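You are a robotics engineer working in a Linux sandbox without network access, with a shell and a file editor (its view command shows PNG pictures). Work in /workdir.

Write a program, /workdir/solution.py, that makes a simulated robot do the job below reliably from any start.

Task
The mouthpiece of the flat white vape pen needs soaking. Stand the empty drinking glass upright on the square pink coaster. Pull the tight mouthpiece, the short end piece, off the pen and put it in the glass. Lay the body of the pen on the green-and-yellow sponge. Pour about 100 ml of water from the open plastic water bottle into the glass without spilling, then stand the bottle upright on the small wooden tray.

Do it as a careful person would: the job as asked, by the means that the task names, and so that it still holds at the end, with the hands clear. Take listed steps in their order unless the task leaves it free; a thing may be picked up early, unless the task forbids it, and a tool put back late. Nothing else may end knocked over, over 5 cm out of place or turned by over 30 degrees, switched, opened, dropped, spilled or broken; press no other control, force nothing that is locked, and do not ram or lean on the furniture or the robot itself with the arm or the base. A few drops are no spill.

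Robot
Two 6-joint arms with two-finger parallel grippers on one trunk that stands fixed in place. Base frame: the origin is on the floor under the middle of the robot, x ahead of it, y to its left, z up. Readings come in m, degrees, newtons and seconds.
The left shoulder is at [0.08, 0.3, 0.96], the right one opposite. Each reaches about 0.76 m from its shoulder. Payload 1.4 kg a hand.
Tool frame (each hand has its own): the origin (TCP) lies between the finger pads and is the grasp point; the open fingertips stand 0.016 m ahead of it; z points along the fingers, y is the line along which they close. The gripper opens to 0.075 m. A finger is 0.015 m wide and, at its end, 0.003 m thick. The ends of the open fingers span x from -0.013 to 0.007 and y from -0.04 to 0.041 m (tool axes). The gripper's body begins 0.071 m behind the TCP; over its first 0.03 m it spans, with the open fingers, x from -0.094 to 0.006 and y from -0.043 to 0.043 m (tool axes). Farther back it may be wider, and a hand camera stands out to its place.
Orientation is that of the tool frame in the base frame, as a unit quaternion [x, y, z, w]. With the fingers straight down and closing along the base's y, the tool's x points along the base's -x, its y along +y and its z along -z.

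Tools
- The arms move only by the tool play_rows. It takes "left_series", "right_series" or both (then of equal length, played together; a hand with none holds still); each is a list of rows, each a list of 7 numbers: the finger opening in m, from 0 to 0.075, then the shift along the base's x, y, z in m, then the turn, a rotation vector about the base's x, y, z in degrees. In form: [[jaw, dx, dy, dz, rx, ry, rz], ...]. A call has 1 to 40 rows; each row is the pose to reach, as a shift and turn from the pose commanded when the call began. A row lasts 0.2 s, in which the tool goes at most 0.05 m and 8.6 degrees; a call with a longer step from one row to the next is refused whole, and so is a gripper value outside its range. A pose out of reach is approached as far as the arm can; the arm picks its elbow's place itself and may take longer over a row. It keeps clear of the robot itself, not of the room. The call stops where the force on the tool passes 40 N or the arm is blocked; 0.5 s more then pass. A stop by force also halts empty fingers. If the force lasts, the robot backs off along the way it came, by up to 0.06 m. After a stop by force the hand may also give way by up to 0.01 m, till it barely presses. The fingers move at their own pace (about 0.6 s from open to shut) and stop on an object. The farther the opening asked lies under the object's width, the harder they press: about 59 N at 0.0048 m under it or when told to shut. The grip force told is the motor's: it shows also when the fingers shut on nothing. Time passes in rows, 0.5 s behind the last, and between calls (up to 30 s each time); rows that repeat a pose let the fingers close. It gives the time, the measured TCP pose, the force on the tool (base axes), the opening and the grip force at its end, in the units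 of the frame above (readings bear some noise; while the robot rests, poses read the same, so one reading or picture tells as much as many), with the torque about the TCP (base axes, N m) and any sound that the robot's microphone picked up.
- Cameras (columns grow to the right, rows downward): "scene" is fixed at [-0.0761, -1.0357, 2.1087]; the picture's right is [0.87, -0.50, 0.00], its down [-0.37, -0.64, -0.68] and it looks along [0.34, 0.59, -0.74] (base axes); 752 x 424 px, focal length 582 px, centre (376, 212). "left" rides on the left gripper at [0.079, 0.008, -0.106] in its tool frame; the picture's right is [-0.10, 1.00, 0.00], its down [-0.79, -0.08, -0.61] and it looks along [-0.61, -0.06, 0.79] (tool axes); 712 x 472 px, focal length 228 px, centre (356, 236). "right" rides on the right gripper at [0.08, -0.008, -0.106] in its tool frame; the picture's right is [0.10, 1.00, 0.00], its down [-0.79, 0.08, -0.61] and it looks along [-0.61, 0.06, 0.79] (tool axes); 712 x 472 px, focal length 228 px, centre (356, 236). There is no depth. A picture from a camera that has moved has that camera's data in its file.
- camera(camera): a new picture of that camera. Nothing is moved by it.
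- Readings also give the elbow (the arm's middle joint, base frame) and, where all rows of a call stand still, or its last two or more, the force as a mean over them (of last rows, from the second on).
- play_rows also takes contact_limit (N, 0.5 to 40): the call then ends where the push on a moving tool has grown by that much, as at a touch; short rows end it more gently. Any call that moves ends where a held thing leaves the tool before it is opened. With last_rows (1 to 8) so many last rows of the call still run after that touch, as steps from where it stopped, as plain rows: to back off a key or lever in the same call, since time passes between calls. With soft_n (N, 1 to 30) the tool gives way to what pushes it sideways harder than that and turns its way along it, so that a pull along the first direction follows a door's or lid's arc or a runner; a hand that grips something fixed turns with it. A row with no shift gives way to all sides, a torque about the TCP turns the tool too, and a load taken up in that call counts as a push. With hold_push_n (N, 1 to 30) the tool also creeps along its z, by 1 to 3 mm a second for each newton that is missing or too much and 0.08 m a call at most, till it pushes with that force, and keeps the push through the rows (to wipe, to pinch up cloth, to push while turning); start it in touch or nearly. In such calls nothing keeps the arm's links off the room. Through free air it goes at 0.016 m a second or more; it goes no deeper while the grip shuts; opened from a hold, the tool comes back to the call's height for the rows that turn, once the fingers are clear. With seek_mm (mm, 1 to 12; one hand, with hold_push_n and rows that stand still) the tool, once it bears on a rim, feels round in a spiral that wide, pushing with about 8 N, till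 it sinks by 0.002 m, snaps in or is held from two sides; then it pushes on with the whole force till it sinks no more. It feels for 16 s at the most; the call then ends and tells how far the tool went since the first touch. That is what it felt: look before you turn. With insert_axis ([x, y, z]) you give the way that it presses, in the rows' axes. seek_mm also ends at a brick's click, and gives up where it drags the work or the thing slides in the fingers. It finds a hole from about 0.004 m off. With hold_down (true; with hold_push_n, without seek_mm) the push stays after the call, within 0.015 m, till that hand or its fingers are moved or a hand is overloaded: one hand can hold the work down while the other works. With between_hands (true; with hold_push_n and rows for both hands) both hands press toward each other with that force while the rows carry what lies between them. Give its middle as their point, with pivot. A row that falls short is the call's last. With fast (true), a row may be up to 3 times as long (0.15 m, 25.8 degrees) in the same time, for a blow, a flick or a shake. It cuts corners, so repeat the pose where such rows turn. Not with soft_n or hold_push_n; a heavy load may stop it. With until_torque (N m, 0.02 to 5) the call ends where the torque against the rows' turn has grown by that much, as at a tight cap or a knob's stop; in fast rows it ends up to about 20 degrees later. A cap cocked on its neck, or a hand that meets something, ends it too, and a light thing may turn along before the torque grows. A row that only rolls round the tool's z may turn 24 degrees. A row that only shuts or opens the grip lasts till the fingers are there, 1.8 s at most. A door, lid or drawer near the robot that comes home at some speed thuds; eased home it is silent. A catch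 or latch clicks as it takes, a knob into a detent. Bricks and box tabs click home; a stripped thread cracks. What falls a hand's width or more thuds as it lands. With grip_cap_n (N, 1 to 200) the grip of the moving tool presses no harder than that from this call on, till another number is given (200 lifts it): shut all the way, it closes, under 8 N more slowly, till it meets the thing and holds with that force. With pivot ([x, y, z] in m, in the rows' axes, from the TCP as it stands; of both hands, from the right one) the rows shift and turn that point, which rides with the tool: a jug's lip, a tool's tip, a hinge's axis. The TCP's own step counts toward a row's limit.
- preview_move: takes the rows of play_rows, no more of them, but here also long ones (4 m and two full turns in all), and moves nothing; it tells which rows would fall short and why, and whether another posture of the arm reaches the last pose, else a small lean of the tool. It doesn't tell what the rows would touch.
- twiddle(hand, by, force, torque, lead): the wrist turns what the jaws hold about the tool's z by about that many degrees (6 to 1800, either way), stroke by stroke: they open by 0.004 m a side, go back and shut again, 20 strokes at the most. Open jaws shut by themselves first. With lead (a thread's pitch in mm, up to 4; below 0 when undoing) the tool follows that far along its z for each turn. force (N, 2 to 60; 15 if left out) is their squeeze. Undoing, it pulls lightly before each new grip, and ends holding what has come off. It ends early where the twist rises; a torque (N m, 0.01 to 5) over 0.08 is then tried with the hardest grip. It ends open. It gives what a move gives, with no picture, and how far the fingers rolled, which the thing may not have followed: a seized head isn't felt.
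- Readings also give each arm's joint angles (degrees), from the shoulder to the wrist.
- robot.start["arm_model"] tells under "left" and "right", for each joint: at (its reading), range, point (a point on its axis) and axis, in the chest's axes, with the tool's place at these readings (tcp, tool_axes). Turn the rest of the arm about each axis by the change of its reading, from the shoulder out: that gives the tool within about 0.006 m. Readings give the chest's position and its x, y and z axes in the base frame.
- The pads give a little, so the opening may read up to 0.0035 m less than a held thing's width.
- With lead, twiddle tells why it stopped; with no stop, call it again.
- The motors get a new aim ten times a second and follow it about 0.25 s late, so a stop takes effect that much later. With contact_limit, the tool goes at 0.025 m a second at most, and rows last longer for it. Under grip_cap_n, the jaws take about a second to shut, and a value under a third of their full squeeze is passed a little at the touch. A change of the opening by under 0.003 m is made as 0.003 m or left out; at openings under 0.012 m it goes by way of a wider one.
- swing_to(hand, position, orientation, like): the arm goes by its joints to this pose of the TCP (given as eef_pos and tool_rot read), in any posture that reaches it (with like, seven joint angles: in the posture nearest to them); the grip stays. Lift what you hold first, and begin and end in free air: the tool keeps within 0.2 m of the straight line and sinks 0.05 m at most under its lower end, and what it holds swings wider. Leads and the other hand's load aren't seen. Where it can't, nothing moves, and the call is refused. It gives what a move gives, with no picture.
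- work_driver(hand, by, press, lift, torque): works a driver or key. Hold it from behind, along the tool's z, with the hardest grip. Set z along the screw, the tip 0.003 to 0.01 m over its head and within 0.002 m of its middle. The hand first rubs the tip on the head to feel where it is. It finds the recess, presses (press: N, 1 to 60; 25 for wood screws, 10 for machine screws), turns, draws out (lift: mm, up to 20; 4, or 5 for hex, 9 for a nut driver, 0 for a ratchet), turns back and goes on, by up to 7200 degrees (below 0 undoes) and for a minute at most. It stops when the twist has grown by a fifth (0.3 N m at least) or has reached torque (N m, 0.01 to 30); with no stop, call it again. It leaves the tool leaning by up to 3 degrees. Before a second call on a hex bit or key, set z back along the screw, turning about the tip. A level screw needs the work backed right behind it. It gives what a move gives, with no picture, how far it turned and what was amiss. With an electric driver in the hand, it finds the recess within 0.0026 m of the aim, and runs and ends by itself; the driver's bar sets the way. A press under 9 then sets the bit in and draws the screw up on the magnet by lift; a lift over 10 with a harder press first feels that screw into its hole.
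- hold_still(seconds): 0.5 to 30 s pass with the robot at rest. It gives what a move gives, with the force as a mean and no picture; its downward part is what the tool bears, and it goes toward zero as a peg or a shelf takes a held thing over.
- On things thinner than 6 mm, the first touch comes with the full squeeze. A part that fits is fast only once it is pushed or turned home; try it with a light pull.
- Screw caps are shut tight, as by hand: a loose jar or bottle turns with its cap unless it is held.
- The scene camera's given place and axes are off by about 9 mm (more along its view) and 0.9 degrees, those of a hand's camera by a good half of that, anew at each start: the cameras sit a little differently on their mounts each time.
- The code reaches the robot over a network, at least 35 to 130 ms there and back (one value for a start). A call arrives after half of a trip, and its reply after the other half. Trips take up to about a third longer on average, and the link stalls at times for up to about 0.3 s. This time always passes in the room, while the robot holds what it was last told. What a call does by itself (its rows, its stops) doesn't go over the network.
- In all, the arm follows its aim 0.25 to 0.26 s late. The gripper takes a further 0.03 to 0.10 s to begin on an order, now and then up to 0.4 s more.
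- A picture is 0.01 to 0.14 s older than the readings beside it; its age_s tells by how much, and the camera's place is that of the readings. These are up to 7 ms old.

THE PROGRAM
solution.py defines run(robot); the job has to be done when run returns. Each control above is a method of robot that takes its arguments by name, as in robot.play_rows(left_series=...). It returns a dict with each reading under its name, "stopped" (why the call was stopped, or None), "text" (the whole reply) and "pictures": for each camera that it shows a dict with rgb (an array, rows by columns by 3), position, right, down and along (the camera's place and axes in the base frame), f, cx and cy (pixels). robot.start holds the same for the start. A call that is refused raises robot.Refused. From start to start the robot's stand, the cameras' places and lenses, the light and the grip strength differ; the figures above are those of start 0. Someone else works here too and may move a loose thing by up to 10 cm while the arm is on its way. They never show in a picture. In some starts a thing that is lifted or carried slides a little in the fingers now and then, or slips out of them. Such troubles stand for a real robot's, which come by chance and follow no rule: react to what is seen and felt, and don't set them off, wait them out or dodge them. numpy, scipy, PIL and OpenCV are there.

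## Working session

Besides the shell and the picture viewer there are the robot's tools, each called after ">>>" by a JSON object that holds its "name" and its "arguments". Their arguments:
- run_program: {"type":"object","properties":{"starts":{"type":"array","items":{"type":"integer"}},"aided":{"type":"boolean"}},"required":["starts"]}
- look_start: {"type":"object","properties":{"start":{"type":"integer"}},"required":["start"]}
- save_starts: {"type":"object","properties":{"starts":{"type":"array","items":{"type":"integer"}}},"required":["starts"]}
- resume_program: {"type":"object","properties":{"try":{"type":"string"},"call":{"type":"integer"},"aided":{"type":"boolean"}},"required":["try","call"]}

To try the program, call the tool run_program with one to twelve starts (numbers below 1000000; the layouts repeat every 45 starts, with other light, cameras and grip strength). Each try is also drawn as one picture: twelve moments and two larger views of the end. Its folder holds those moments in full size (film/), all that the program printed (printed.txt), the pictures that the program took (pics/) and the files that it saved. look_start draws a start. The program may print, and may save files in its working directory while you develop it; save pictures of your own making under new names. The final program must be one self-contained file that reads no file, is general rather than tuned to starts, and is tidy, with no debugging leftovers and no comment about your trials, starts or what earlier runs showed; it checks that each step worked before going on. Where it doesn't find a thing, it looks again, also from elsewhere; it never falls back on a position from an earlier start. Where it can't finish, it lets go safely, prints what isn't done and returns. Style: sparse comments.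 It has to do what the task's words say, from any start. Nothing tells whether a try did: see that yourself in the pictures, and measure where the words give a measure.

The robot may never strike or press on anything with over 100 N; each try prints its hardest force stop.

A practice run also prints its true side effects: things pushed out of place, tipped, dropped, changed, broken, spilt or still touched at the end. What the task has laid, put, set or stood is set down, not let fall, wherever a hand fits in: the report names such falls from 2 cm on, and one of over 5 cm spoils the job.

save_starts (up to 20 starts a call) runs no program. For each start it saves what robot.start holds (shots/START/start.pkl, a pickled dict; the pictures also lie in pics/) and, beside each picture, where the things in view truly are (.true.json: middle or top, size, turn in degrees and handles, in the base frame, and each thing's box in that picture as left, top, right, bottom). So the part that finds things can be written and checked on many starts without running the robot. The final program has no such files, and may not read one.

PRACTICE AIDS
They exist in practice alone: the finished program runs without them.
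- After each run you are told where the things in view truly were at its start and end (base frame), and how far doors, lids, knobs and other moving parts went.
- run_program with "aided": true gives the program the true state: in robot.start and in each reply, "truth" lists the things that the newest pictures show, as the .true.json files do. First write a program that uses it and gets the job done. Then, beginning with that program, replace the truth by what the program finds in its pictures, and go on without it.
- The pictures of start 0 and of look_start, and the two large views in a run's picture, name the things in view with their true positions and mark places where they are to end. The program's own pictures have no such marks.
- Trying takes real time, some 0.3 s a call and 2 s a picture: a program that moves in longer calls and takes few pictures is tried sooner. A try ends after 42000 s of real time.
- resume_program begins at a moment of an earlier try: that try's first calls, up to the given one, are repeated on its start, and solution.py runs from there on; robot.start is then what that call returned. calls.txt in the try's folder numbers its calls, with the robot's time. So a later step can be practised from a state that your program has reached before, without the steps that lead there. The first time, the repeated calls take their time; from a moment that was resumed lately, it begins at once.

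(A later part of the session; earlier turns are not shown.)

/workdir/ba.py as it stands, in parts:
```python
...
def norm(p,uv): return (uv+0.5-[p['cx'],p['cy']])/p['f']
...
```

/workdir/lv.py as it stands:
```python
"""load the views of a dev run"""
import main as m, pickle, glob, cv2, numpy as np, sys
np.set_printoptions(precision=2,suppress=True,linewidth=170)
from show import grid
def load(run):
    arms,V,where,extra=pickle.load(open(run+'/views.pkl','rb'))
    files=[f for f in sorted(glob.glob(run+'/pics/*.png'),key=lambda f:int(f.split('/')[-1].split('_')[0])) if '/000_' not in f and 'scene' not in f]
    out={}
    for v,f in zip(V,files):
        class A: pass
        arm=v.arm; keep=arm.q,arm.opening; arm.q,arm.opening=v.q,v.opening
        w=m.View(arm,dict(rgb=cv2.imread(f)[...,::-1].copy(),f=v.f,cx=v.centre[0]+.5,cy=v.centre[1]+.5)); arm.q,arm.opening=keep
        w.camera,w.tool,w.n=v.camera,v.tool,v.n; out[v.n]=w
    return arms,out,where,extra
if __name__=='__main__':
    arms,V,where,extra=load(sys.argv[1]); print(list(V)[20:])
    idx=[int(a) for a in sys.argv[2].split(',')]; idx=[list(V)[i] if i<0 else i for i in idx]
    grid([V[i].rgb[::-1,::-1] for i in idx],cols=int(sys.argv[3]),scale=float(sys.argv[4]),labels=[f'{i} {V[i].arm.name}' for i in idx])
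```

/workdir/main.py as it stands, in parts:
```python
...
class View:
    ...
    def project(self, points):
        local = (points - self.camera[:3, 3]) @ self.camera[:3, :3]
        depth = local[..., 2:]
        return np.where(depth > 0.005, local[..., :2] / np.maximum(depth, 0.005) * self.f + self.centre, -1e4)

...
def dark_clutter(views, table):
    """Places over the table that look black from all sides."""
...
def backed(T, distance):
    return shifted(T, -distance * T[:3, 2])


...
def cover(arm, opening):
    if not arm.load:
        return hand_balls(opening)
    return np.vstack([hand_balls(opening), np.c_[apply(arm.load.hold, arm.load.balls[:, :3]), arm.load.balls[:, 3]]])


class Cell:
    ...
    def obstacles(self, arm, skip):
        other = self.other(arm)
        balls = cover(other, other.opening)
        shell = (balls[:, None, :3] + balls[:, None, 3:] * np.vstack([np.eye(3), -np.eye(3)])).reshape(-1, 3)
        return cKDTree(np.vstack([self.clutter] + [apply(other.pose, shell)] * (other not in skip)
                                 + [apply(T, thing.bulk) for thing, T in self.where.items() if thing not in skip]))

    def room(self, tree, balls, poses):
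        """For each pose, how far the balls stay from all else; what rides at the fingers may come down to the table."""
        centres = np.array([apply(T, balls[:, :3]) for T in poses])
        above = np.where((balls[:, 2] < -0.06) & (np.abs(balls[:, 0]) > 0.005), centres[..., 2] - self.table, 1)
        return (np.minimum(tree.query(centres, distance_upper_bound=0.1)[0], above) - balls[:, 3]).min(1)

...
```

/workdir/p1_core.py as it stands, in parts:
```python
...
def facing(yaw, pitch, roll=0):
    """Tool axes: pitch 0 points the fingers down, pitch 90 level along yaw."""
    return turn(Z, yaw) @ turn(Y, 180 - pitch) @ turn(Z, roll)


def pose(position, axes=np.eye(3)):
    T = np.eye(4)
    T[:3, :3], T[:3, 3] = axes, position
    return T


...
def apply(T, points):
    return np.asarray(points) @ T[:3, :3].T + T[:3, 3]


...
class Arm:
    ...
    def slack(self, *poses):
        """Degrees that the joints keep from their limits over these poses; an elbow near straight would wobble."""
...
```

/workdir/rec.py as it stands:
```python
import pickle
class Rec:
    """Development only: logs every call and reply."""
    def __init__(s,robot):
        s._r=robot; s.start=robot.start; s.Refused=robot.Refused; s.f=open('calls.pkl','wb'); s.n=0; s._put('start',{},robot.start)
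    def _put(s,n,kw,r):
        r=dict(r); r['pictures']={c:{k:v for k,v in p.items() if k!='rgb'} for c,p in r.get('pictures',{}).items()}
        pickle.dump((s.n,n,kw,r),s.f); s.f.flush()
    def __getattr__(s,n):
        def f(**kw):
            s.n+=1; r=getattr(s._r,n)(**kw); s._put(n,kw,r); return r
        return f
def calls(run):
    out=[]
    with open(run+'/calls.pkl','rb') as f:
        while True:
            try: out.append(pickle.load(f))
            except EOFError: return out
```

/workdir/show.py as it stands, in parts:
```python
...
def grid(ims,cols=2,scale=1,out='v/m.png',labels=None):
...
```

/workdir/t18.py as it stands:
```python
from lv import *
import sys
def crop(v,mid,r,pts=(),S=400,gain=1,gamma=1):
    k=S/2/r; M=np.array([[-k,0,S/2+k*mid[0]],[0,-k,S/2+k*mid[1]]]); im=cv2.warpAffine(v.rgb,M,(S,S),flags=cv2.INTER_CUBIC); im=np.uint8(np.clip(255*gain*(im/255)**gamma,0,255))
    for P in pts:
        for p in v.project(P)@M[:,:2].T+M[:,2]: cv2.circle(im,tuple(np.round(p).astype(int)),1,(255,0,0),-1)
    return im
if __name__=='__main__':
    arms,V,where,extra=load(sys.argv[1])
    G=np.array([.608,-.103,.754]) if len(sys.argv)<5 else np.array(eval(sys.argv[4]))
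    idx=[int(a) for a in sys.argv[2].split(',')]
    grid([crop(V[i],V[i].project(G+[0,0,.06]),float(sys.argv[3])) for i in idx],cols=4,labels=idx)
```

>>> {"name": "run_program", "arguments": {"starts": [2,8,5], "aided": true}}

```text
start 2: the program crashed; ended at 248 s after 226 calls; force stops 0; side effects: spilled 29 ml or g; bottle is still touched; something was spilt; picture: runs/018_start2/film.png
truly, at the start (base frame, m): drinking glass middle [0.48, -0.17, 0.796], turned -90.0 degrees; coaster middle [0.61, -0.05, 0.752], turned -90.0 degrees; vape pen middle [0.459, 0.332, 0.756], turned 68.0 degrees; vape mouthpiece middle [0.509, 0.312, 0.756], turned 68.0 degrees; sponge middle [0.45, -0.04, 0.766]; water bottle middle [0.62, -0.21, 0.856], turned -90.0 degrees; wooden tray middle [0.48, -0.3, 0.756], turned 0.0 degrees; end of the coiled cable middle [0.396, 0.418, 0.756], turned -79.0 degrees; studio headphones middle [0.482, 0.145, 0.792], turned -66.0 degrees; headphone cable middle [0.393, 0.35, 0.655]; B5 piano key middle [0.655, 0.356, 0.792], turned to -0.0 degrees (shut 0.0, open 3.0); C6 piano key middle [0.664, 0.335, 0.792], turned to -0.0 degrees (shut 0.0, open 3.0); A5 piano key middle [0.656, 0.381, 0.792], turned to -0.0 degrees (shut 0.0, open 3.0); G5 piano key middle [0.657, 0.407, 0.792], turned to -0.0 degrees (shut 0.0, open 3.0); F5 piano key middle [0.657, 0.432, 0.792], turned to -0.0 degrees (shut 0.0, open 3.0); A sharp 5 piano key middle [0.692, 0.366, 0.798], turned to -0.0 degrees (shut 0.0, open 3.0)
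truly, at the end (base frame, m): drinking glass middle [0.607, -0.052, 0.8], turned -85.0 degrees; coaster middle [0.61, -0.05, 0.752], turned -90.0 degrees; vape pen middle [0.451, -0.034, 0.788], turned -11.0 degrees; sponge middle [0.45, -0.04, 0.766]; water bottle middle [0.734, -0.213, 0.852], turned -78.0 degrees; wooden tray middle [0.48, -0.3, 0.756], turned 0.0 degrees; usb stick middle [0.732, -0.231, 0.754], turned -53.0 degrees; studio headphones middle [0.482, 0.145, 0.792], turned -66.0 degrees; patch lead plug middle [0.697, -0.302, 0.755], turned -171.0 degrees; music sheet middle [0.83, -0.065, 0.75], its own corners [[0.744, 0.031, 0.75], [0.711, -0.113, 0.75], [0.916, -0.161, 0.751], [0.949, -0.017, 0.751]], 100% lying open; cassette middle [0.84, -0.305, 0.756], turned -82.0 degrees; recorder record key middle [0.755, -0.416, 0.806], slid to -0.0 (shut 0.0, open 0.003); patch lead middle [0.935, -0.19, 0.753]; recorder play key middle [0.755, -0.443, 0.806], slid to -0.0 (shut 0.0, open 0.003); wireless headset middle [0.707, 0.204, 0.79], turned -66.0 degrees; patch lead middle [0.693, -0.421, 0.753]
truly, parts that move: B5 piano key turns from 0 (shut) to 3 (open) degrees: -0 at the start, -0 to -0 on the way, -0 at the end; C6 piano key turns from 0 (shut) to 3 (open) degrees: -0 at the start, -0 to -0 on the way, -0 at the end; A5 piano key turns from 0 (shut) to 3 (open) degrees: -0 at the start, -0 to -0 on the way, -0 at the end; G5 piano key turns from 0 (shut) to 3 (open) degrees: -0 at the start, -0 to -0 on the way, -0 at the end; F5 piano key turns from 0 (shut) to 3 (open) degrees: -0 at the start, -0 to -0 on the way, -0 at the end; A sharp 5 piano key turns from 0 (shut) to 3 (open) degrees: -0 at the start, -0 to -0 on the way, -0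 at the end; E5 piano key turns from 0 (shut) to 3 (open) degrees: -0 at the start, -0 to -0 on the way, -0 at the end; D5 piano key turns from 0 (shut) to 3 (open) degrees: -0 at the start, -0 to -0 on the way, -0 at the end
Not done: pouring the water, standing the bottle on the tray (the bottle gives too little water)
Not done: taking the hands clear (the right arm was stopped: its load is gone)
Traceback (most recent call last):
  File "solution.py", line 3, in run
    def run(robot): devrun.go(robot)
                    ~~~~~~~~~^^^^^^^
  File "/workdir/devrun.py", line 49, in go
    pickle.dump((j.rig.arms,VIEWS,{t.name:T for t,T in j.where.items()},{k:v for k,v in j.__dict__.items() if isinstance(v,(float,np.ndarray))}),open('views.pkl','wb'))
    ~~~~~~~~~~~^^^^^^^^^^^^^^^^^^^^^^^^^^^^^^^^^^^^^^^^^^^^^^^^^^^^^^^^^^^^^^^^^^^^^^^^^^^^^^^^^^^^^^^^^^^^^^^^^^^^^^^^^^^^^^^^^^^^^^^^^^^^^^^^^^^^^^^^^^^^^^^^^^^^^^^^^
AttributeError: Can't get local object 'coloured.<locals>.cue'

start 8: the program ran to its end; ended at 91 s after 64 calls; force stops 0; side effects: none; picture: runs/018_start8/film.png
truly, at the start (base frame, m): drinking glass middle [0.53, -0.27, 0.796], turned -90.0 degrees; coaster middle [0.66, -0.15, 0.752], turned -90.0 degrees; vape pen middle [0.509, 0.232, 0.756], turned 68.0 degrees; vape mouthpiece middle [0.559, 0.212, 0.756], turned 68.0 degrees; sponge middle [0.5, -0.14, 0.766]; water bottle middle [0.67, -0.31, 0.856], turned -90.0 degrees; wooden tray middle [0.53, -0.4, 0.756], turned 0.0 degrees; end of the coiled cable middle [0.446, 0.318, 0.756], turned -79.0 degrees; headphone cable middle [0.443, 0.25, 0.655]; studio headphones middle [0.532, 0.045, 0.792], turned -66.0 degrees; computer mouse middle [0.554, 0.513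, 0.763], turned -89.0 degrees; chequered mouse pad middle [0.584, 0.472, 0.751], turned -91.0 degrees; A5 piano key middle [0.706, 0.281, 0.792], turned to -0.0 degrees (shut 0.0, open 3.0); G5 piano key middle [0.707, 0.307, 0.792], turned to -0.0 degrees (shut 0.0, open 3.0); B5 piano key middle [0.705, 0.256, 0.792], turned to -0.0 degrees (shut 0.0, open 3.0); F5 piano key middle [0.707, 0.332, 0.792], turned to -0.0 degrees (shut 0.0, open 3.0)
truly, at the end (base frame, m): drinking glass middle [0.664, -0.15, 0.8], turned -85.0 degrees; coaster middle [0.66, -0.15, 0.752], turned -90.0 degrees; vape pen middle [0.509, 0.232, 0.756], turned 68.0 degrees; vape mouthpiece middle [0.559, 0.212, 0.756], turned 68.0 degrees; sponge middle [0.5, -0.14, 0.766]; water bottle middle [0.67, -0.31, 0.856], turned -90.0 degrees; wooden tray middle [0.53, -0.4, 0.756], turned 0.0 degrees; end of the coiled cable middle [0.446, 0.318, 0.756], turned -79.0 degrees; studio headphones middle [0.532, 0.045, 0.792], turned -66.0 degrees; headphone cable middle [0.443, 0.25, 0.655]; computer mouse middle [0.554, 0.513, 0.763], turned -89.0 degrees; chequered mouse pad middle [0.584, 0.472, 0.751], turned -91.0 degrees; menu mouse button middle [0.587, 0.5, 0.764], slid to -0.0 (shut 0.0, open 0.001); scroll wheel middle [0.583, 0.513, 0.766], turned to -0.0 degrees (shut 0.0, open 360.0); B5 piano key middle [0.705, 0.256, 0.792], turned to -0.0 degrees (shut 0.0, open 3.0); A5 piano key middle [0.706, 0.281, 0.792], turned to -0.0 degrees (shut 0.0, open 3.0)
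truly, parts that move: A5 piano key turns from 0 (shut) to 3 (open) degrees: -0 at the start, -0 to -0 on the way, -0 at the end; G5 piano key turns from 0 (shut) to 3 (open) degrees: -0 at the start, -0 to -0 on the way, -0 at the end; B5 piano key turns from 0 (shut) to 3 (open) degrees: -0 at the start, -0 to -0 on the way, -0 at the end; F5 piano key turns from 0 (shut) to 3 (open) degrees: -0 at the start, -0 to -0 on the way, -0 at the end; menu mouse button slides from 0 (shut) to 1 (open) mm: -0 at the start, -0 to -0 on the way, -0 at the end; main mouse button slides from 0 (shut) to 1 (open) mm: -0 at the start, -0 to -0 on the way, -0 at the end; B4 piano key turns from 0 (shut) to 3 (open) degrees: -0 at the start, -0 to -0 on the way, -0 at the end; C5 piano key turns from 0 (shut) to 3 (open) degrees: -0 at the start, -0 to -0 on the way, -0 at the end
Not done: putting the mouthpiece in the glass, laying the pen's body on the sponge, pouring the water, standing the bottle on the tray (the left hand has no room or reach)

start 5: the program ran to its end; ended at 256 s after 214 calls; force stops 0; side effects: none; picture: runs/018_start5/film.png
truly, at the start (base frame, m): drinking glass middle [0.53, -0.22, 0.796], turned -90.0 degrees; coaster middle [0.66, -0.1, 0.752], turned -90.0 degrees; vape pen middle [0.509, 0.282, 0.756], turned 68.0 degrees; vape mouthpiece middle [0.559, 0.262, 0.756], turned 68.0 degrees; sponge middle [0.5, -0.09, 0.766]; water bottle middle [0.67, -0.26, 0.856], turned -90.0 degrees; wooden tray middle [0.53, -0.35, 0.756], turned 0.0 degrees; end of the coiled cable middle [0.446, 0.368, 0.756], turned -79.0 degrees; headphone cable middle [0.443, 0.3, 0.655]; studio headphones middle [0.532, 0.095, 0.792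], turned -66.0 degrees; chequered mouse pad middle [0.584, 0.522, 0.751], turned -91.0 degrees; B5 piano key middle [0.705, 0.306, 0.792], turned to -0.0 degrees (shut 0.0, open 3.0); computer mouse middle [0.554, 0.563, 0.763], turned -89.0 degrees; A5 piano key middle [0.706, 0.331, 0.792], turned to -0.0 degrees (shut 0.0, open 3.0); G5 piano key middle [0.707, 0.357, 0.792], turned to -0.0 degrees (shut 0.0, open 3.0); C6 piano key middle [0.714, 0.285, 0.792], turned to -0.0 degrees (shut 0.0, open 3.0)
truly, at the end (base frame, m): drinking glass middle [0.659, -0.099, 0.8], turned -87.0 degrees; coaster middle [0.66, -0.1, 0.752], turned -90.0 degrees; vape pen middle [0.496, -0.082, 0.788], turned 33.0 degrees; sponge middle [0.501, -0.091, 0.766]; water bottle middle [0.522, -0.348, 0.86], turned -100.0 degrees; wooden tray middle [0.53, -0.35, 0.756], turned 0.0 degrees; end of the coiled cable middle [0.446, 0.368, 0.756], turned -79.0 degrees; studio headphones middle [0.532, 0.095, 0.792], turned -66.0 degrees; headphone cable middle [0.443, 0.3, 0.655]; B5 piano key middle [0.705, 0.306, 0.792], turned to -0.0 degrees (shut 0.0, open 3.0); A5 piano key middle [0.706, 0.331, 0.792], turned to -0.0 degrees (shut 0.0, open 3.0); C6 piano key middle [0.714, 0.285, 0.792], turned to -0.0 degrees (shut 0.0, open 3.0)
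truly, parts that move: B5 piano key turns from 0 (shut) to 3 (open) degrees: -0 at the start, -0 to -0 on the way, -0 at the end; A5 piano key turns from 0 (shut) to 3 (open) degrees: -0 at the start, -0 to -0 on the way, -0 at the end; G5 piano key turns from 0 (shut) to 3 (open) degrees: -0 at the start, -0 to -0 on the way, -0 at the end; C6 piano key turns from 0 (shut) to 3 (open) degrees: -0 at the start, -0 to -0 on the way, -0 at the end; menu mouse button slides from 0 (shut) to 1 (open) mm: -0 at the start, -0 to -0 on the way, -0 at the end; main mouse button slides from 0 (shut) to 1 (open) mm: -0 at the start, -0 to -0 on the way, -0 at the end; D5 piano key turns from 0 (shut) to 3 (open) degrees: -0 at the start, -0 to -0 on the way, -0 at the end; E5 piano key turns from 0 (shut) to 3 (open) degrees: -0 at the start, -0 to -0 on the way, -0 at the end
```

```bash
cd /workdir && sed -i 's/    j=S\[.job.\]; j.rig.robot=None/    j=S["job"]; j.rig.robot=None\n    for a in j.rig.arms: a.load=None/' devrun.py && grep -v water_level runs/018_start2/log.txt | awk -F'[][]' '$2>=112' | cut -c1-140 | grep -v ' tilt ' | head -120; tail -22 runs/018_start8/log.txt | cut -c1-140; grep slide runs/018_start5/log.txt | cut -c1-60 | awk 'NR%4==1'
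```

```text
[112] move r 1 [ 557. -221.  871.] off [-0.7  0.3 -0.4] 0.1 F [-6. -0.  3.] o74.7 
[113] find bottle 1 (628 -207 754 h10) [0.31, 0.31, 0.3, 0.13]
[113] glance bottle 3 [ 627. -207.  754.]
[114] move r 1 [ 577. -215.  864.] off [0.4 0.3 0.2] 0.2 F [-5. -1.  2.] o74.7 
[115] move r 1 [ 631. -207.  845.] off [-1.2 -1.1 -1. ] 0.3 F [-4. -1.  2.] o74.7 
[116] grip r (0, 26) o55.2 [ 632. -208.  844.] F [-4. -1.  2.]
[118] move r 2 [ 636. -207.  884.] off [ 3.5  0.7 10.5] 1.9 F [-1. -0. -0.] o54.6 
[119] find glass 1 (606 -52 751 h8) [0.41, 0.33, 0.33, 0.15]
[119] glance glass 1 [606. -52. 751.]
[120] move r 2 [ 652. -147.  883.] off [ 9.9 -3.9 19.7] 3.8 F [-6. -1.  2.] o53.7 
[121] slide 0.88 [-15.9   0.  -35.6] 6.0
[122] move r 3 [ 633. -104.  876.] off [-10.   12.2  -6.6] 3.3 F [ 0.  0. -0.] o49.5 
[123] rim 0.37991257967789555 [0.3 0.4 0.1] 29.974986399028428 55
[125] slide 0.52 [-19.    0.  -37.3] -10.0
[126] move r 1 [ 641. -114.  878.] off [-0.8  1.6  0.2] 0.4 F [-3. -1. -2.] o44.7 
[128] slide 0.43 [ 11.   0. -27.] -0.5
[129] move r 1 [ 645. -115.  880.] off [1.4 4.3 9.1] 1.3 F [-1.  1.  2.] o40.8 
[131] slide 0.44 [-10.8   0.  -31. ] 1.0
[132] move r 1 [ 647. -118.  876.] off [ 2.6  4.5 10.5] 1.9 F [-3.  1.  2.] o38.4 
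[134] slide 0.43 [-15.3   0.  -30.3] -5.9
[135] move r 1 [ 647. -119.  871.] off [ 1.6  5.8 10.6] 1.4 F [-4. -0.  2.] o38.4 
[137] slide 0.39 [-17.9   0.  -29.7] -1.4
[138] move r 1 [ 648. -123.  866.] off [1.5 4.4 7.7] 1.1 F [-7. -1.  2.] o37.5 
[140] slide 0.38 [-11.8   0.  -34.2] -3.0
[141] move r 1 [ 647. -128.  862.] off [0.3 1.9 5.3] 0.7 F [-1.  0. -0.] o37.5 
[143] slide 0.38 [-13.2   0.  -33.4] -1.6
[144] move r 1 [ 647. -134.  858.] off [-0.2 -2.4  1.6] 0.3 F [-1.  0.  0.] o35.7 
[146] slide 0.37 [-15.1   0.  -34.6] -1.3
[147] move r 1 [ 649. -135.  854.] off [ 0.4 -2.1 -1.2] 0.5 F [-6. -3. -1.] o35.4 
[149] slide 0.34 [21.3  0.  -9.3] -6.6
[150] move r 1 [ 646. -133.  851.] off [-2.9  1.3 -4.2] 1.0 F [-0. -1. -1.] o35.4 
[152] slide 0.35 [-20.1   0.  -32.4] 0.8
[153] move r 1 [ 647. -135.  850.] off [-2.6  0.2 -5.1] 1.3 F [-7. -4. -3.] o35.7 
[155] slide 0.37 [-17.8   0.  -33.8] -2.2
[156] move r 1 [ 648. -137.  855.] off [-1.4 -0.6 -1.9] 0.4 F [-2. -3. -4.] o36.0 
[158] slide 0.38 [-19.6   0.  -32.2] -5.1
[159] move r 1 [ 648. -137.  855.] off [-1.7  0.5 -3.3] 0.7 F [ 4. -0. -3.] o36.0 
[161] slide 0.39 [-19.2   0.  -32. ] -2.4
[162] move r 1 [ 649. -137.  857.] off [-1.2  0.5 -2.3] 0.5 F [-4. -2. -2.] o36.0 
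[164] slide 0.39 [-19.5   0.  -31.6] -3.4
[165] move r 1 [ 648. -137.  858.] off [-2.   1.1 -3.1] 0.8 F [-4. -2. -1.] o36.0 
[167] slide 0.4 [-20.8   0.  -31.6] -6.1
[168] move r 1 [ 649. -138.  859.] off [-1.4  0.7 -3.6] 0.9 F [-2. -1. -3.] o36.0 
[170] slide 0.41 [-19.5   0.  -32.7] -4.3
[171] move r 1 [ 650. -139.  862.] off [-0.6 -0.1 -2.5] 0.5 F [-2. -1. -2.] o36.0 
[173] slide 0.41 [-15.3   0.  -35.4] 1.5
[174] move r 1 [ 650. -140.  863.] off [-0.5 -0.3 -2.9] 0.7 F [ 3.  2. -4.] o36.3 
[176] slide 0.41 [-15.    0.  -35.8] 2.0
[177] move r 1 [ 649. -140.  868.] off [-1.4  0.1 -1.1] 0.4 F [ 4.  0. -5.] o36.3 
[179] slide 0.4 [-14.2   0.  -36.3] 2.2
[180] move r 1 [ 650. -139.  869.] off [-0.9  0.9 -2.7] 0.9 F [ 1.  0. -4.] o36.3 
[182] slide 0.4 [-14.8   0.  -35.8] 1.5
[183] move r 1 [ 650. -140.  872.] off [-1.4 -0.1 -2.6] 0.6 F [-3. -2. -3.] o36.3 
[185] slide 0.38 [-13.9   0.  -36.5] 2.0
[186] move r 1 [ 650. -140.  873.] off [-1.2 -0.1 -3.8] 0.6 F [-8. -5. -2.] o36.3 
[188] slide 0.35 [-14.2   0.  -36.4] 2.0
[189] move r 1 [ 651. -139.  878.] off [-0.2  0.8 -1.8] 0.6 F [ 6.  3. -6.] o36.3 
[191] slide 0.34 [-18.2   0.  -34.1] -3.4
[192] move r 1 [ 650. -140.  880.] off [-0.6  0.3 -3.1] 1.1 F [ 2.  0. -5.] o36.3 
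[194] slide 0.31 [11.5  0.  10.2] -3.1
[195] move r 1 [ 650. -140.  880.] off [-0.5  0.1 -5.9] 3.1 F [ 2.  0. -5.] o36.3 
[197] move r 1 [ 650. -140.  880.] off [-0.4 -0.1 -5.5] 2.7 F [ 2.  1. -3.] o36.3 
[199] move r 1 [ 650. -141.  882.] off [-0.3 -1.3 -3.6] 1.9 F [ 4.  0. -4.] o36.3 
[201] move r 1 [ 650. -141.  882.] off [-0.3 -1.3 -3.6] 1.9 F [ 2. -0. -4.] o36.0 
[203] slide 0.34 [-19.1   0.  -33.3] -5.1
[204] move r 1 [ 650. -141.  882.] off [-0.3 -1.4 -5. ] 2.9 F [ 2.  0. -3.] o36.0 
[206] slide 0.32 [10.9 -0.  10.1] -2.4
[207] move r 1 [ 650. -141.  882.] off [-0.3 -1.5 -6.4] 3.9 F [ 2. -0. -4.] o36.0 
[209] slide 0.33 [-18.2   0.  -34. ] -4.3
[210] move r 1 [ 650. -141.  882.] off [-0.2 -1.8 -7.7] 4.9 F [ 2.  0. -4.] o36.0 
[212] slide 0.34 [ 9.6 -0.   9.9] -1.8
[213] move r 1 [ 650. -141.  882.] off [-0.1 -1.9 -9.1] 5.9 F [ 2.  0. -4.] o36.0 
[215] slide 0.34 [-17.7   0.  -34.7] -3.0
[216] move r 1 [ 650. -141.  882.] off [ -0.   -2.2 -10.5] 6.9 F [ 3.  0. -3.] o36.0 
[218] slide 0.33 [ 9.  -0.  10.5] -2.5
[219] move r 1 [ 650. -141.  882.] off [  0.1  -2.4 -11.9] 7.9 F [ 1.  1. -3.] o36.0 
[221] slide 0.34 [-16.    0.  -36.5] -0.6
[222] move r 1 [ 648. -143.  883.] off [ -2.4  -4.8 -12.8] 12.4 F [ 8.  3. -7.] o36.3 
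[224] slide 0.37 [-15.7   0.  -37.1] -0.2
[225] move r 7 [ 762. -168.  941.] off [113.6 -33.8  40.2] 46.8 F [-10.  -2.   6.] o21.3 
[226] move r 2 [ 713. -182.  931.] off [383.1  78.1 -87.1] 106.9 F [10. -2. -4.] o21.6 
[41] find coaster 1 (664 -150 748 h-3) [0.52, 0.5, 0.27, 0.26]
[41] glance coaster 7 [ 664. -150.  748.]
[42] move r 1 [ 650. -114.  839.] off [-1.   0.6 -0.6] 0.2 F [-4. -2. -1.] o6.3 
[43] move r 1 [ 650. -115.  830.] off [-0.8 -0.3 -0.4] 0.2 F [-2. -1. -1.] o6.3 
[44] move r 1 [ 651. -115.  829.] off [ 0.  -0.6  3. ] 0.1 F [-8. -2.  0.] o6.3 
[45] move r 1 [ 653. -114.  829.] off [1.8 1.2 7.4] 0.7 F [-4. -1.  2.] o6.3 
[46] move r 1 [ 652. -113.  829.] off [-0.5  0.5 -0.4] 0.3 F [4. 1. 4.] o6.3 
[47] grip r (0.03,) o30.3 [ 652. -113.  824.] F [-2. -1.  2.]
[48] move r 2 [ 568. -127.  921.] off [2.3 0.3 0.7] 0.5 F [10.  3.  0.] o30.3 
[49] find glass 1 (663 -149 751 h10) [0.5, 0.5, 0.14, 0.12]
[49] glance glass 3 [ 663. -149.  751.]
[50] grip l (0.04,) o40.0 [423. 242. 995.] F [-1. -0.  0.]
[51] move l 2 [453. 258. 916.] off [-0.5 -0.3  0. ] 0.3 F [ 5. -2.  1.] o40.0 
[53] move l 2 [471. 188. 910.] off [-0.2 -0.2 -1.3] 0.3 F [-5.  3. -1.] o40.0 
[55] move l 2 [478. 226. 940.] off [-0.8 -0.6 -1.1] 0.3 F [-3. -0. -1.] o40.0 
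[56] find pen 3 (547 215 748 h-23) [0.83, 0.59, 0.54, 0.49]
[57] move l 2 [452. 258. 916.] off [-1.  -0.1 -0.2] 0.4 F [ 4. -0.  0.] o40.0 
[59] move l 2 [472. 187. 910.] off [ 0.4  0.2 -1.6] 0.2 F [-5.  4. -1.] o40.0 
[61] move l 2 [478. 226. 941.] off [-0.9 -0.5 -0.3] 0.4 F [-2.  0. -0.] o40.0 
[62] find pen 3 (547 214 748 h-22) [0.73, 0.59, 0.53, 0.51]
[63] move r 2 [ 330. -259. 1019.] off [0.2 1.1 0.8] 0.3 F [3. 2. 1.] o30.3 
[64] move l 2 [ 330.  261. 1017.] off [-0.3  1.  -1. ] 0.3 F [ 5. -2.  3.] o40.0 
[123] slide 0.96 [ 0.5 -0.   0.5] -0.6
[136] slide 0.94 [-0.6 -0.  -0.2] 0.1
[148] slide 0.94 [-0.4 -0.  -0.1] 0.1
[160] slide 0.96 [-0.6 -0.  -0.3] 0.2
[174] slide 0.96 [-0.5 -0.   0.1] -0.7
[199] slide 0.95 [-0.5 -0.  -0. ] -0.5
```

View /workdir/runs/018_start2/film.png

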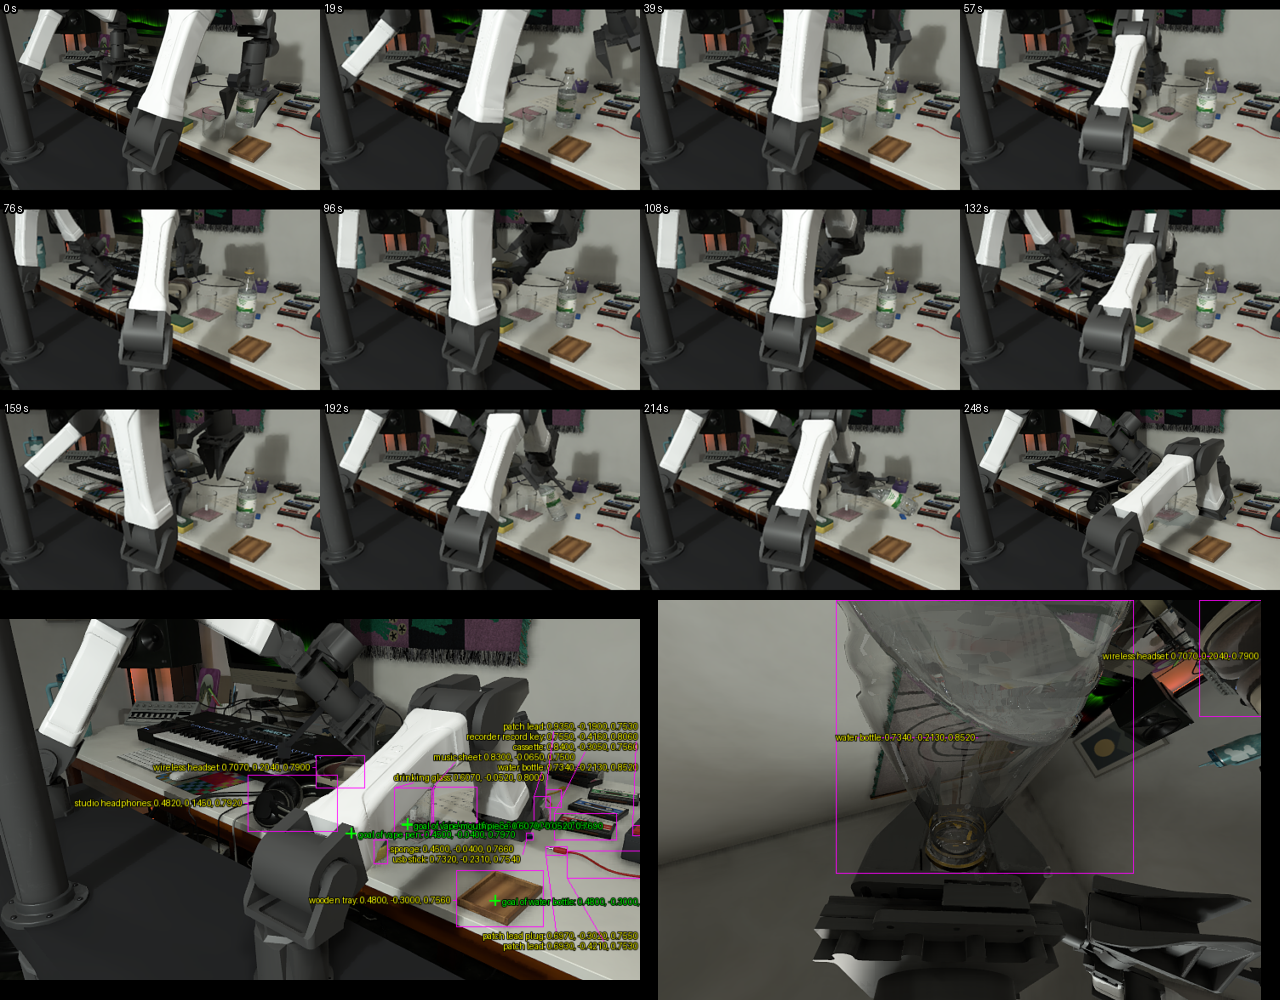

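```bash
cd /workdir && python - <<'E'
from rec import calls
C=calls('runs/018_start2')
for n,name,kw,r in C[115:131]:
    T={t['name']:t for t in r.get('truth',[])}
    if name!='camera': print(n,r['time_s'],len(kw['right_series']),T['water bottle']['foot_top_z'],T['water bottle']['tilt'],T['water bottle']['centre'],r['right_opening'],r['right_grasp_force'],r['right_eef_pos'],r['stopped'],[l for l in r['text'].splitlines() if l.startswith('heard')])
E
cat > t42.py <<'E'
from t18 import *
import types,itertools
arms,V,where,extra=load('runs/018_start8')
j=m.Job.__new__(m.Job); j.left,j.right=arms; j.table=extra['table']; j.clutter=extra['clutter']; j.rig=types.SimpleNamespace(arms=arms)
j.where={t:where[t.name] for t in m.THINGS}
arm=j.left; tree=j.obstacles(arm,[m.PEN]); balls=m.cover(arm,.04)
for pitch, back in itertools.product((38, 30, 20, 8), (0.04,)):
    g=j.where[m.PEN]@m.pose([-back,0,.017],m.facing(0,pitch)); o=[m.backed(g,.13),m.backed(g,.06),g]
    print(pitch,j.room(tree,balls,o)*1000,[arm.slack(T) for T in o])
c=j.clutter; d=np.linalg.norm(c-j.where[m.PEN][:3,3],axis=1); print(len(c),c[d<.1].round(3)[:40].tolist())
v=V[57-1]; P=c[d<.15]
grid([crop(V[n],V[n].project(j.where[m.PEN][:3,3]),200,[P],S=600) for n in (52,56)],cols=2)
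E
python t42.py
```

```text
115 179.7 7 [0.75, 0.963] 0 [0.62, -0.21, 0.856] 0.0747 0.1 [0.6305, -0.2053, 0.8532] None []
116 181.7 2 [0.75, 0.963] 0 [0.62, -0.21, 0.857] 0.0552 22.8 [0.6313, -0.2062, 0.8526] None []
118 184.9 10 [0.75, 0.964] 1 [0.618, -0.21, 0.857] 0.0546 23.5 [0.634, -0.2056, 0.8933] None []
120 188.6 14 [0.745, 0.973] 13 [0.64, -0.169, 0.859] 0.0537 22.8 [0.6489, -0.1464, 0.892] None []
122 192.5 13 [0.74, 0.968] 29 [0.628, -0.134, 0.854] 0.0495 23.7 [0.63, -0.1035, 0.8845] None []
126 194.6 3 [0.741, 0.964] 31 [0.642, -0.145, 0.853] 0.0447 22.0 [0.6387, -0.1128, 0.8866] None []
129 196.7 3 [0.742, 0.962] 32 [0.647, -0.15, 0.852] 0.0408 22.8 [0.6422, -0.114, 0.8885] None []
38 [73.34 21.2  -8.24] [np.float64(43.61648261658471), np.float64(48.47007893468606), np.float64(56.017871228741555)]
30 [59.37  8.86 -6.79] [np.float64(57.05510594672497), np.float64(59.55709732186194), np.float64(65.0765164311523)]
20 [42.3  -1.65 -7.34] [np.float64(51.901620254937946), np.float64(62.85281477120947), np.float64(64.00890999799681)]
8 [23.39  0.17 -9.55] [np.float64(29.186180153536494), np.float64(41.01114572613692), np.float64(45.65498872553982)]
9681 [[0.498, 0.168, 0.77], [0.506, 0.16, 0.77], [0.514, 0.128, 0.77], [0.514, 0.128, 0.778], [0.514, 0.136, 0.778], [0.514, 0.136, 0.786], [0.514, 0.136, 0.794], [0.514, 0.144, 0.778], [0.522, 0.12, 0.754], [0.522, 0.12, 0.762], [0.522, 0.128, 0.762], [0.522, 0.128, 0.77], [0.522, 0.136, 0.77], [0.522, 0.136, 0.778], [0.522, 0.136, 0.794], [0.522, 0.136, 0.802], [0.522, 0.144, 0.77], [0.522, 0.144, 0.778], [0.522, 0.144, 0.794], [0.53, 0.12, 0.754], [0.53, 0.12, 0.762], [0.53, 0.12, 0.77], [0.53, 0.128, 0.77], [0.53, 0.128, 0.778], [0.53, 0.128, 0.786], [0.53, 0.136, 0.754], [0.53, 0.136, 0.762], [0.53, 0.136, 0.802],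 [0.53, 0.144, 0.778], [0.53, 0.144, 0.786], [0.538, 0.12, 0.762], [0.538, 0.128, 0.762], [0.538, 0.128, 0.77], [0.538, 0.128, 0.778], [0.538, 0.128, 0.786], [0.538, 0.128, 0.794], [0.538, 0.136, 0.762], [0.538, 0.136, 0.794], [0.538, 0.136, 0.802], [0.538, 0.144, 0.786]]
```

View /workdir/v/m.png

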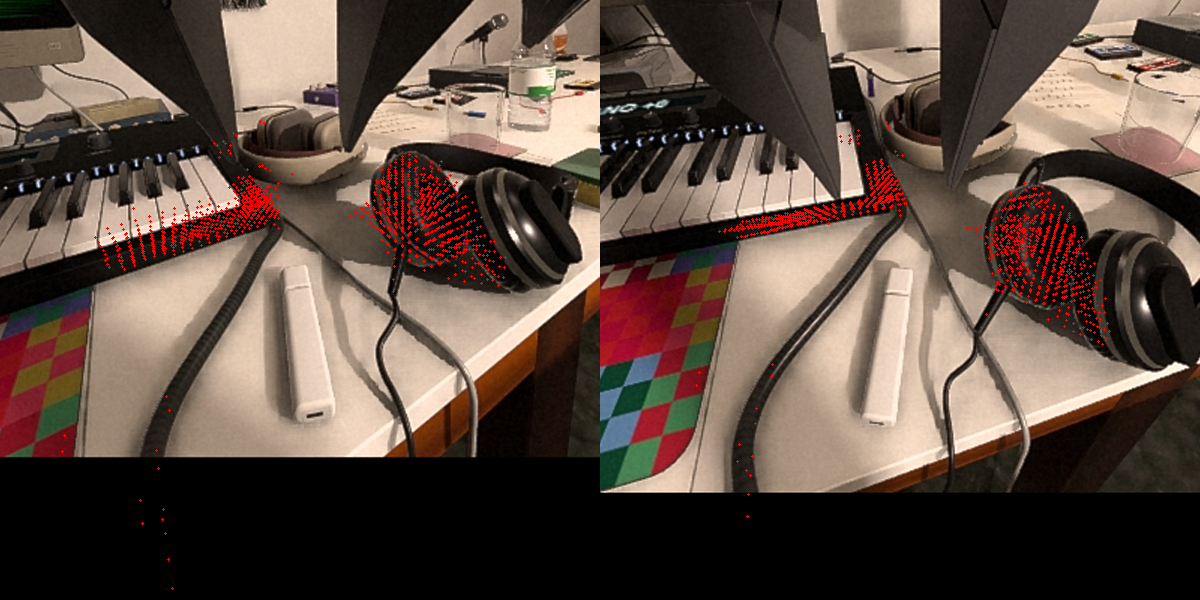

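```bash
cd /workdir && cat >> t42.py <<'E'
g=j.where[m.PEN]@m.pose([-.04,0,.017],m.facing(0,38)); C=m.apply(g,balls[:,:3]); dd,ii=tree.query(C); k=np.argsort(dd-balls[:,3])[:3]; print(tree.data[ii[k]],balls[k])
ims=[]
for run in ('018_start8','018_start5','016_start2','016_start11','016_start12','016_start13'):
    arms,V,where,extra=load('runs/'+run); c=m.dark_clutter(list(V.values())[:20],extra['table'])
    im=np.zeros((76,151,3),np.uint8); i=np.round((c[:,0]-.25)/.008).astype(int); jj=np.round((c[:,1]+.6)/.008).astype(int)
    H=np.zeros((76,151)); np.maximum.at(H,(i,jj),c[:,2]-extra['table']); N=np.zeros((76,151)); np.add.at(N,(i,jj),1)
    im=np.dstack([np.uint8(H/.12*255),np.uint8((N>0)*80),np.uint8(np.clip(N*25,0,255))])[::-1,::-1]; ims.append(cv2.resize(im,None,fx=4,fy=4,interpolation=0))
grid(ims,cols=2)
E
python t42.py | tail -6
```

```text
9681 [[0.498, 0.168, 0.77], [0.506, 0.16, 0.77], [0.514, 0.128, 0.77], [0.514, 0.128, 0.778], [0.514, 0.136, 0.778], [0.514, 0.136, 0.786], [0.514, 0.136, 0.794], [0.514, 0.144, 0.778], [0.522, 0.12, 0.754], [0.522, 0.12, 0.762], [0.522, 0.128, 0.762], [0.522, 0.128, 0.77], [0.522, 0.136, 0.77], [0.522, 0.136, 0.778], [0.522, 0.136, 0.794], [0.522, 0.136, 0.802], [0.522, 0.144, 0.77], [0.522, 0.144, 0.778], [0.522, 0.144, 0.794], [0.53, 0.12, 0.754], [0.53, 0.12, 0.762], [0.53, 0.12, 0.77], [0.53, 0.128, 0.77], [0.53, 0.128, 0.778], [0.53, 0.128, 0.786], [0.53, 0.136, 0.754], [0.53, 0.136, 0.762], [0.53, 0.136, 0.802], [0.53, 0.144, 0.778], [0.53, 0.144, 0.786], [0.538, 0.12, 0.762], [0.538, 0.128, 0.762], [0.538, 0.128, 0.77], [0.538, 0.128, 0.778], [0.538, 0.128, 0.786], [0.538, 0.128, 0.794], [0.538, 0.136, 0.762], [0.538, 0.136, 0.794], [0.538, 0.136, 0.802], [0.538, 0.144, 0.786]]
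[[0.53 0.26 0.87]
 [0.55 0.25 0.86]
 [0.55 0.25 0.86]] [[-0.08  0.03 -0.08  0.02]
 [-0.09  0.03 -0.05  0.01]
 [-0.07  0.03 -0.05  0.01]]
```

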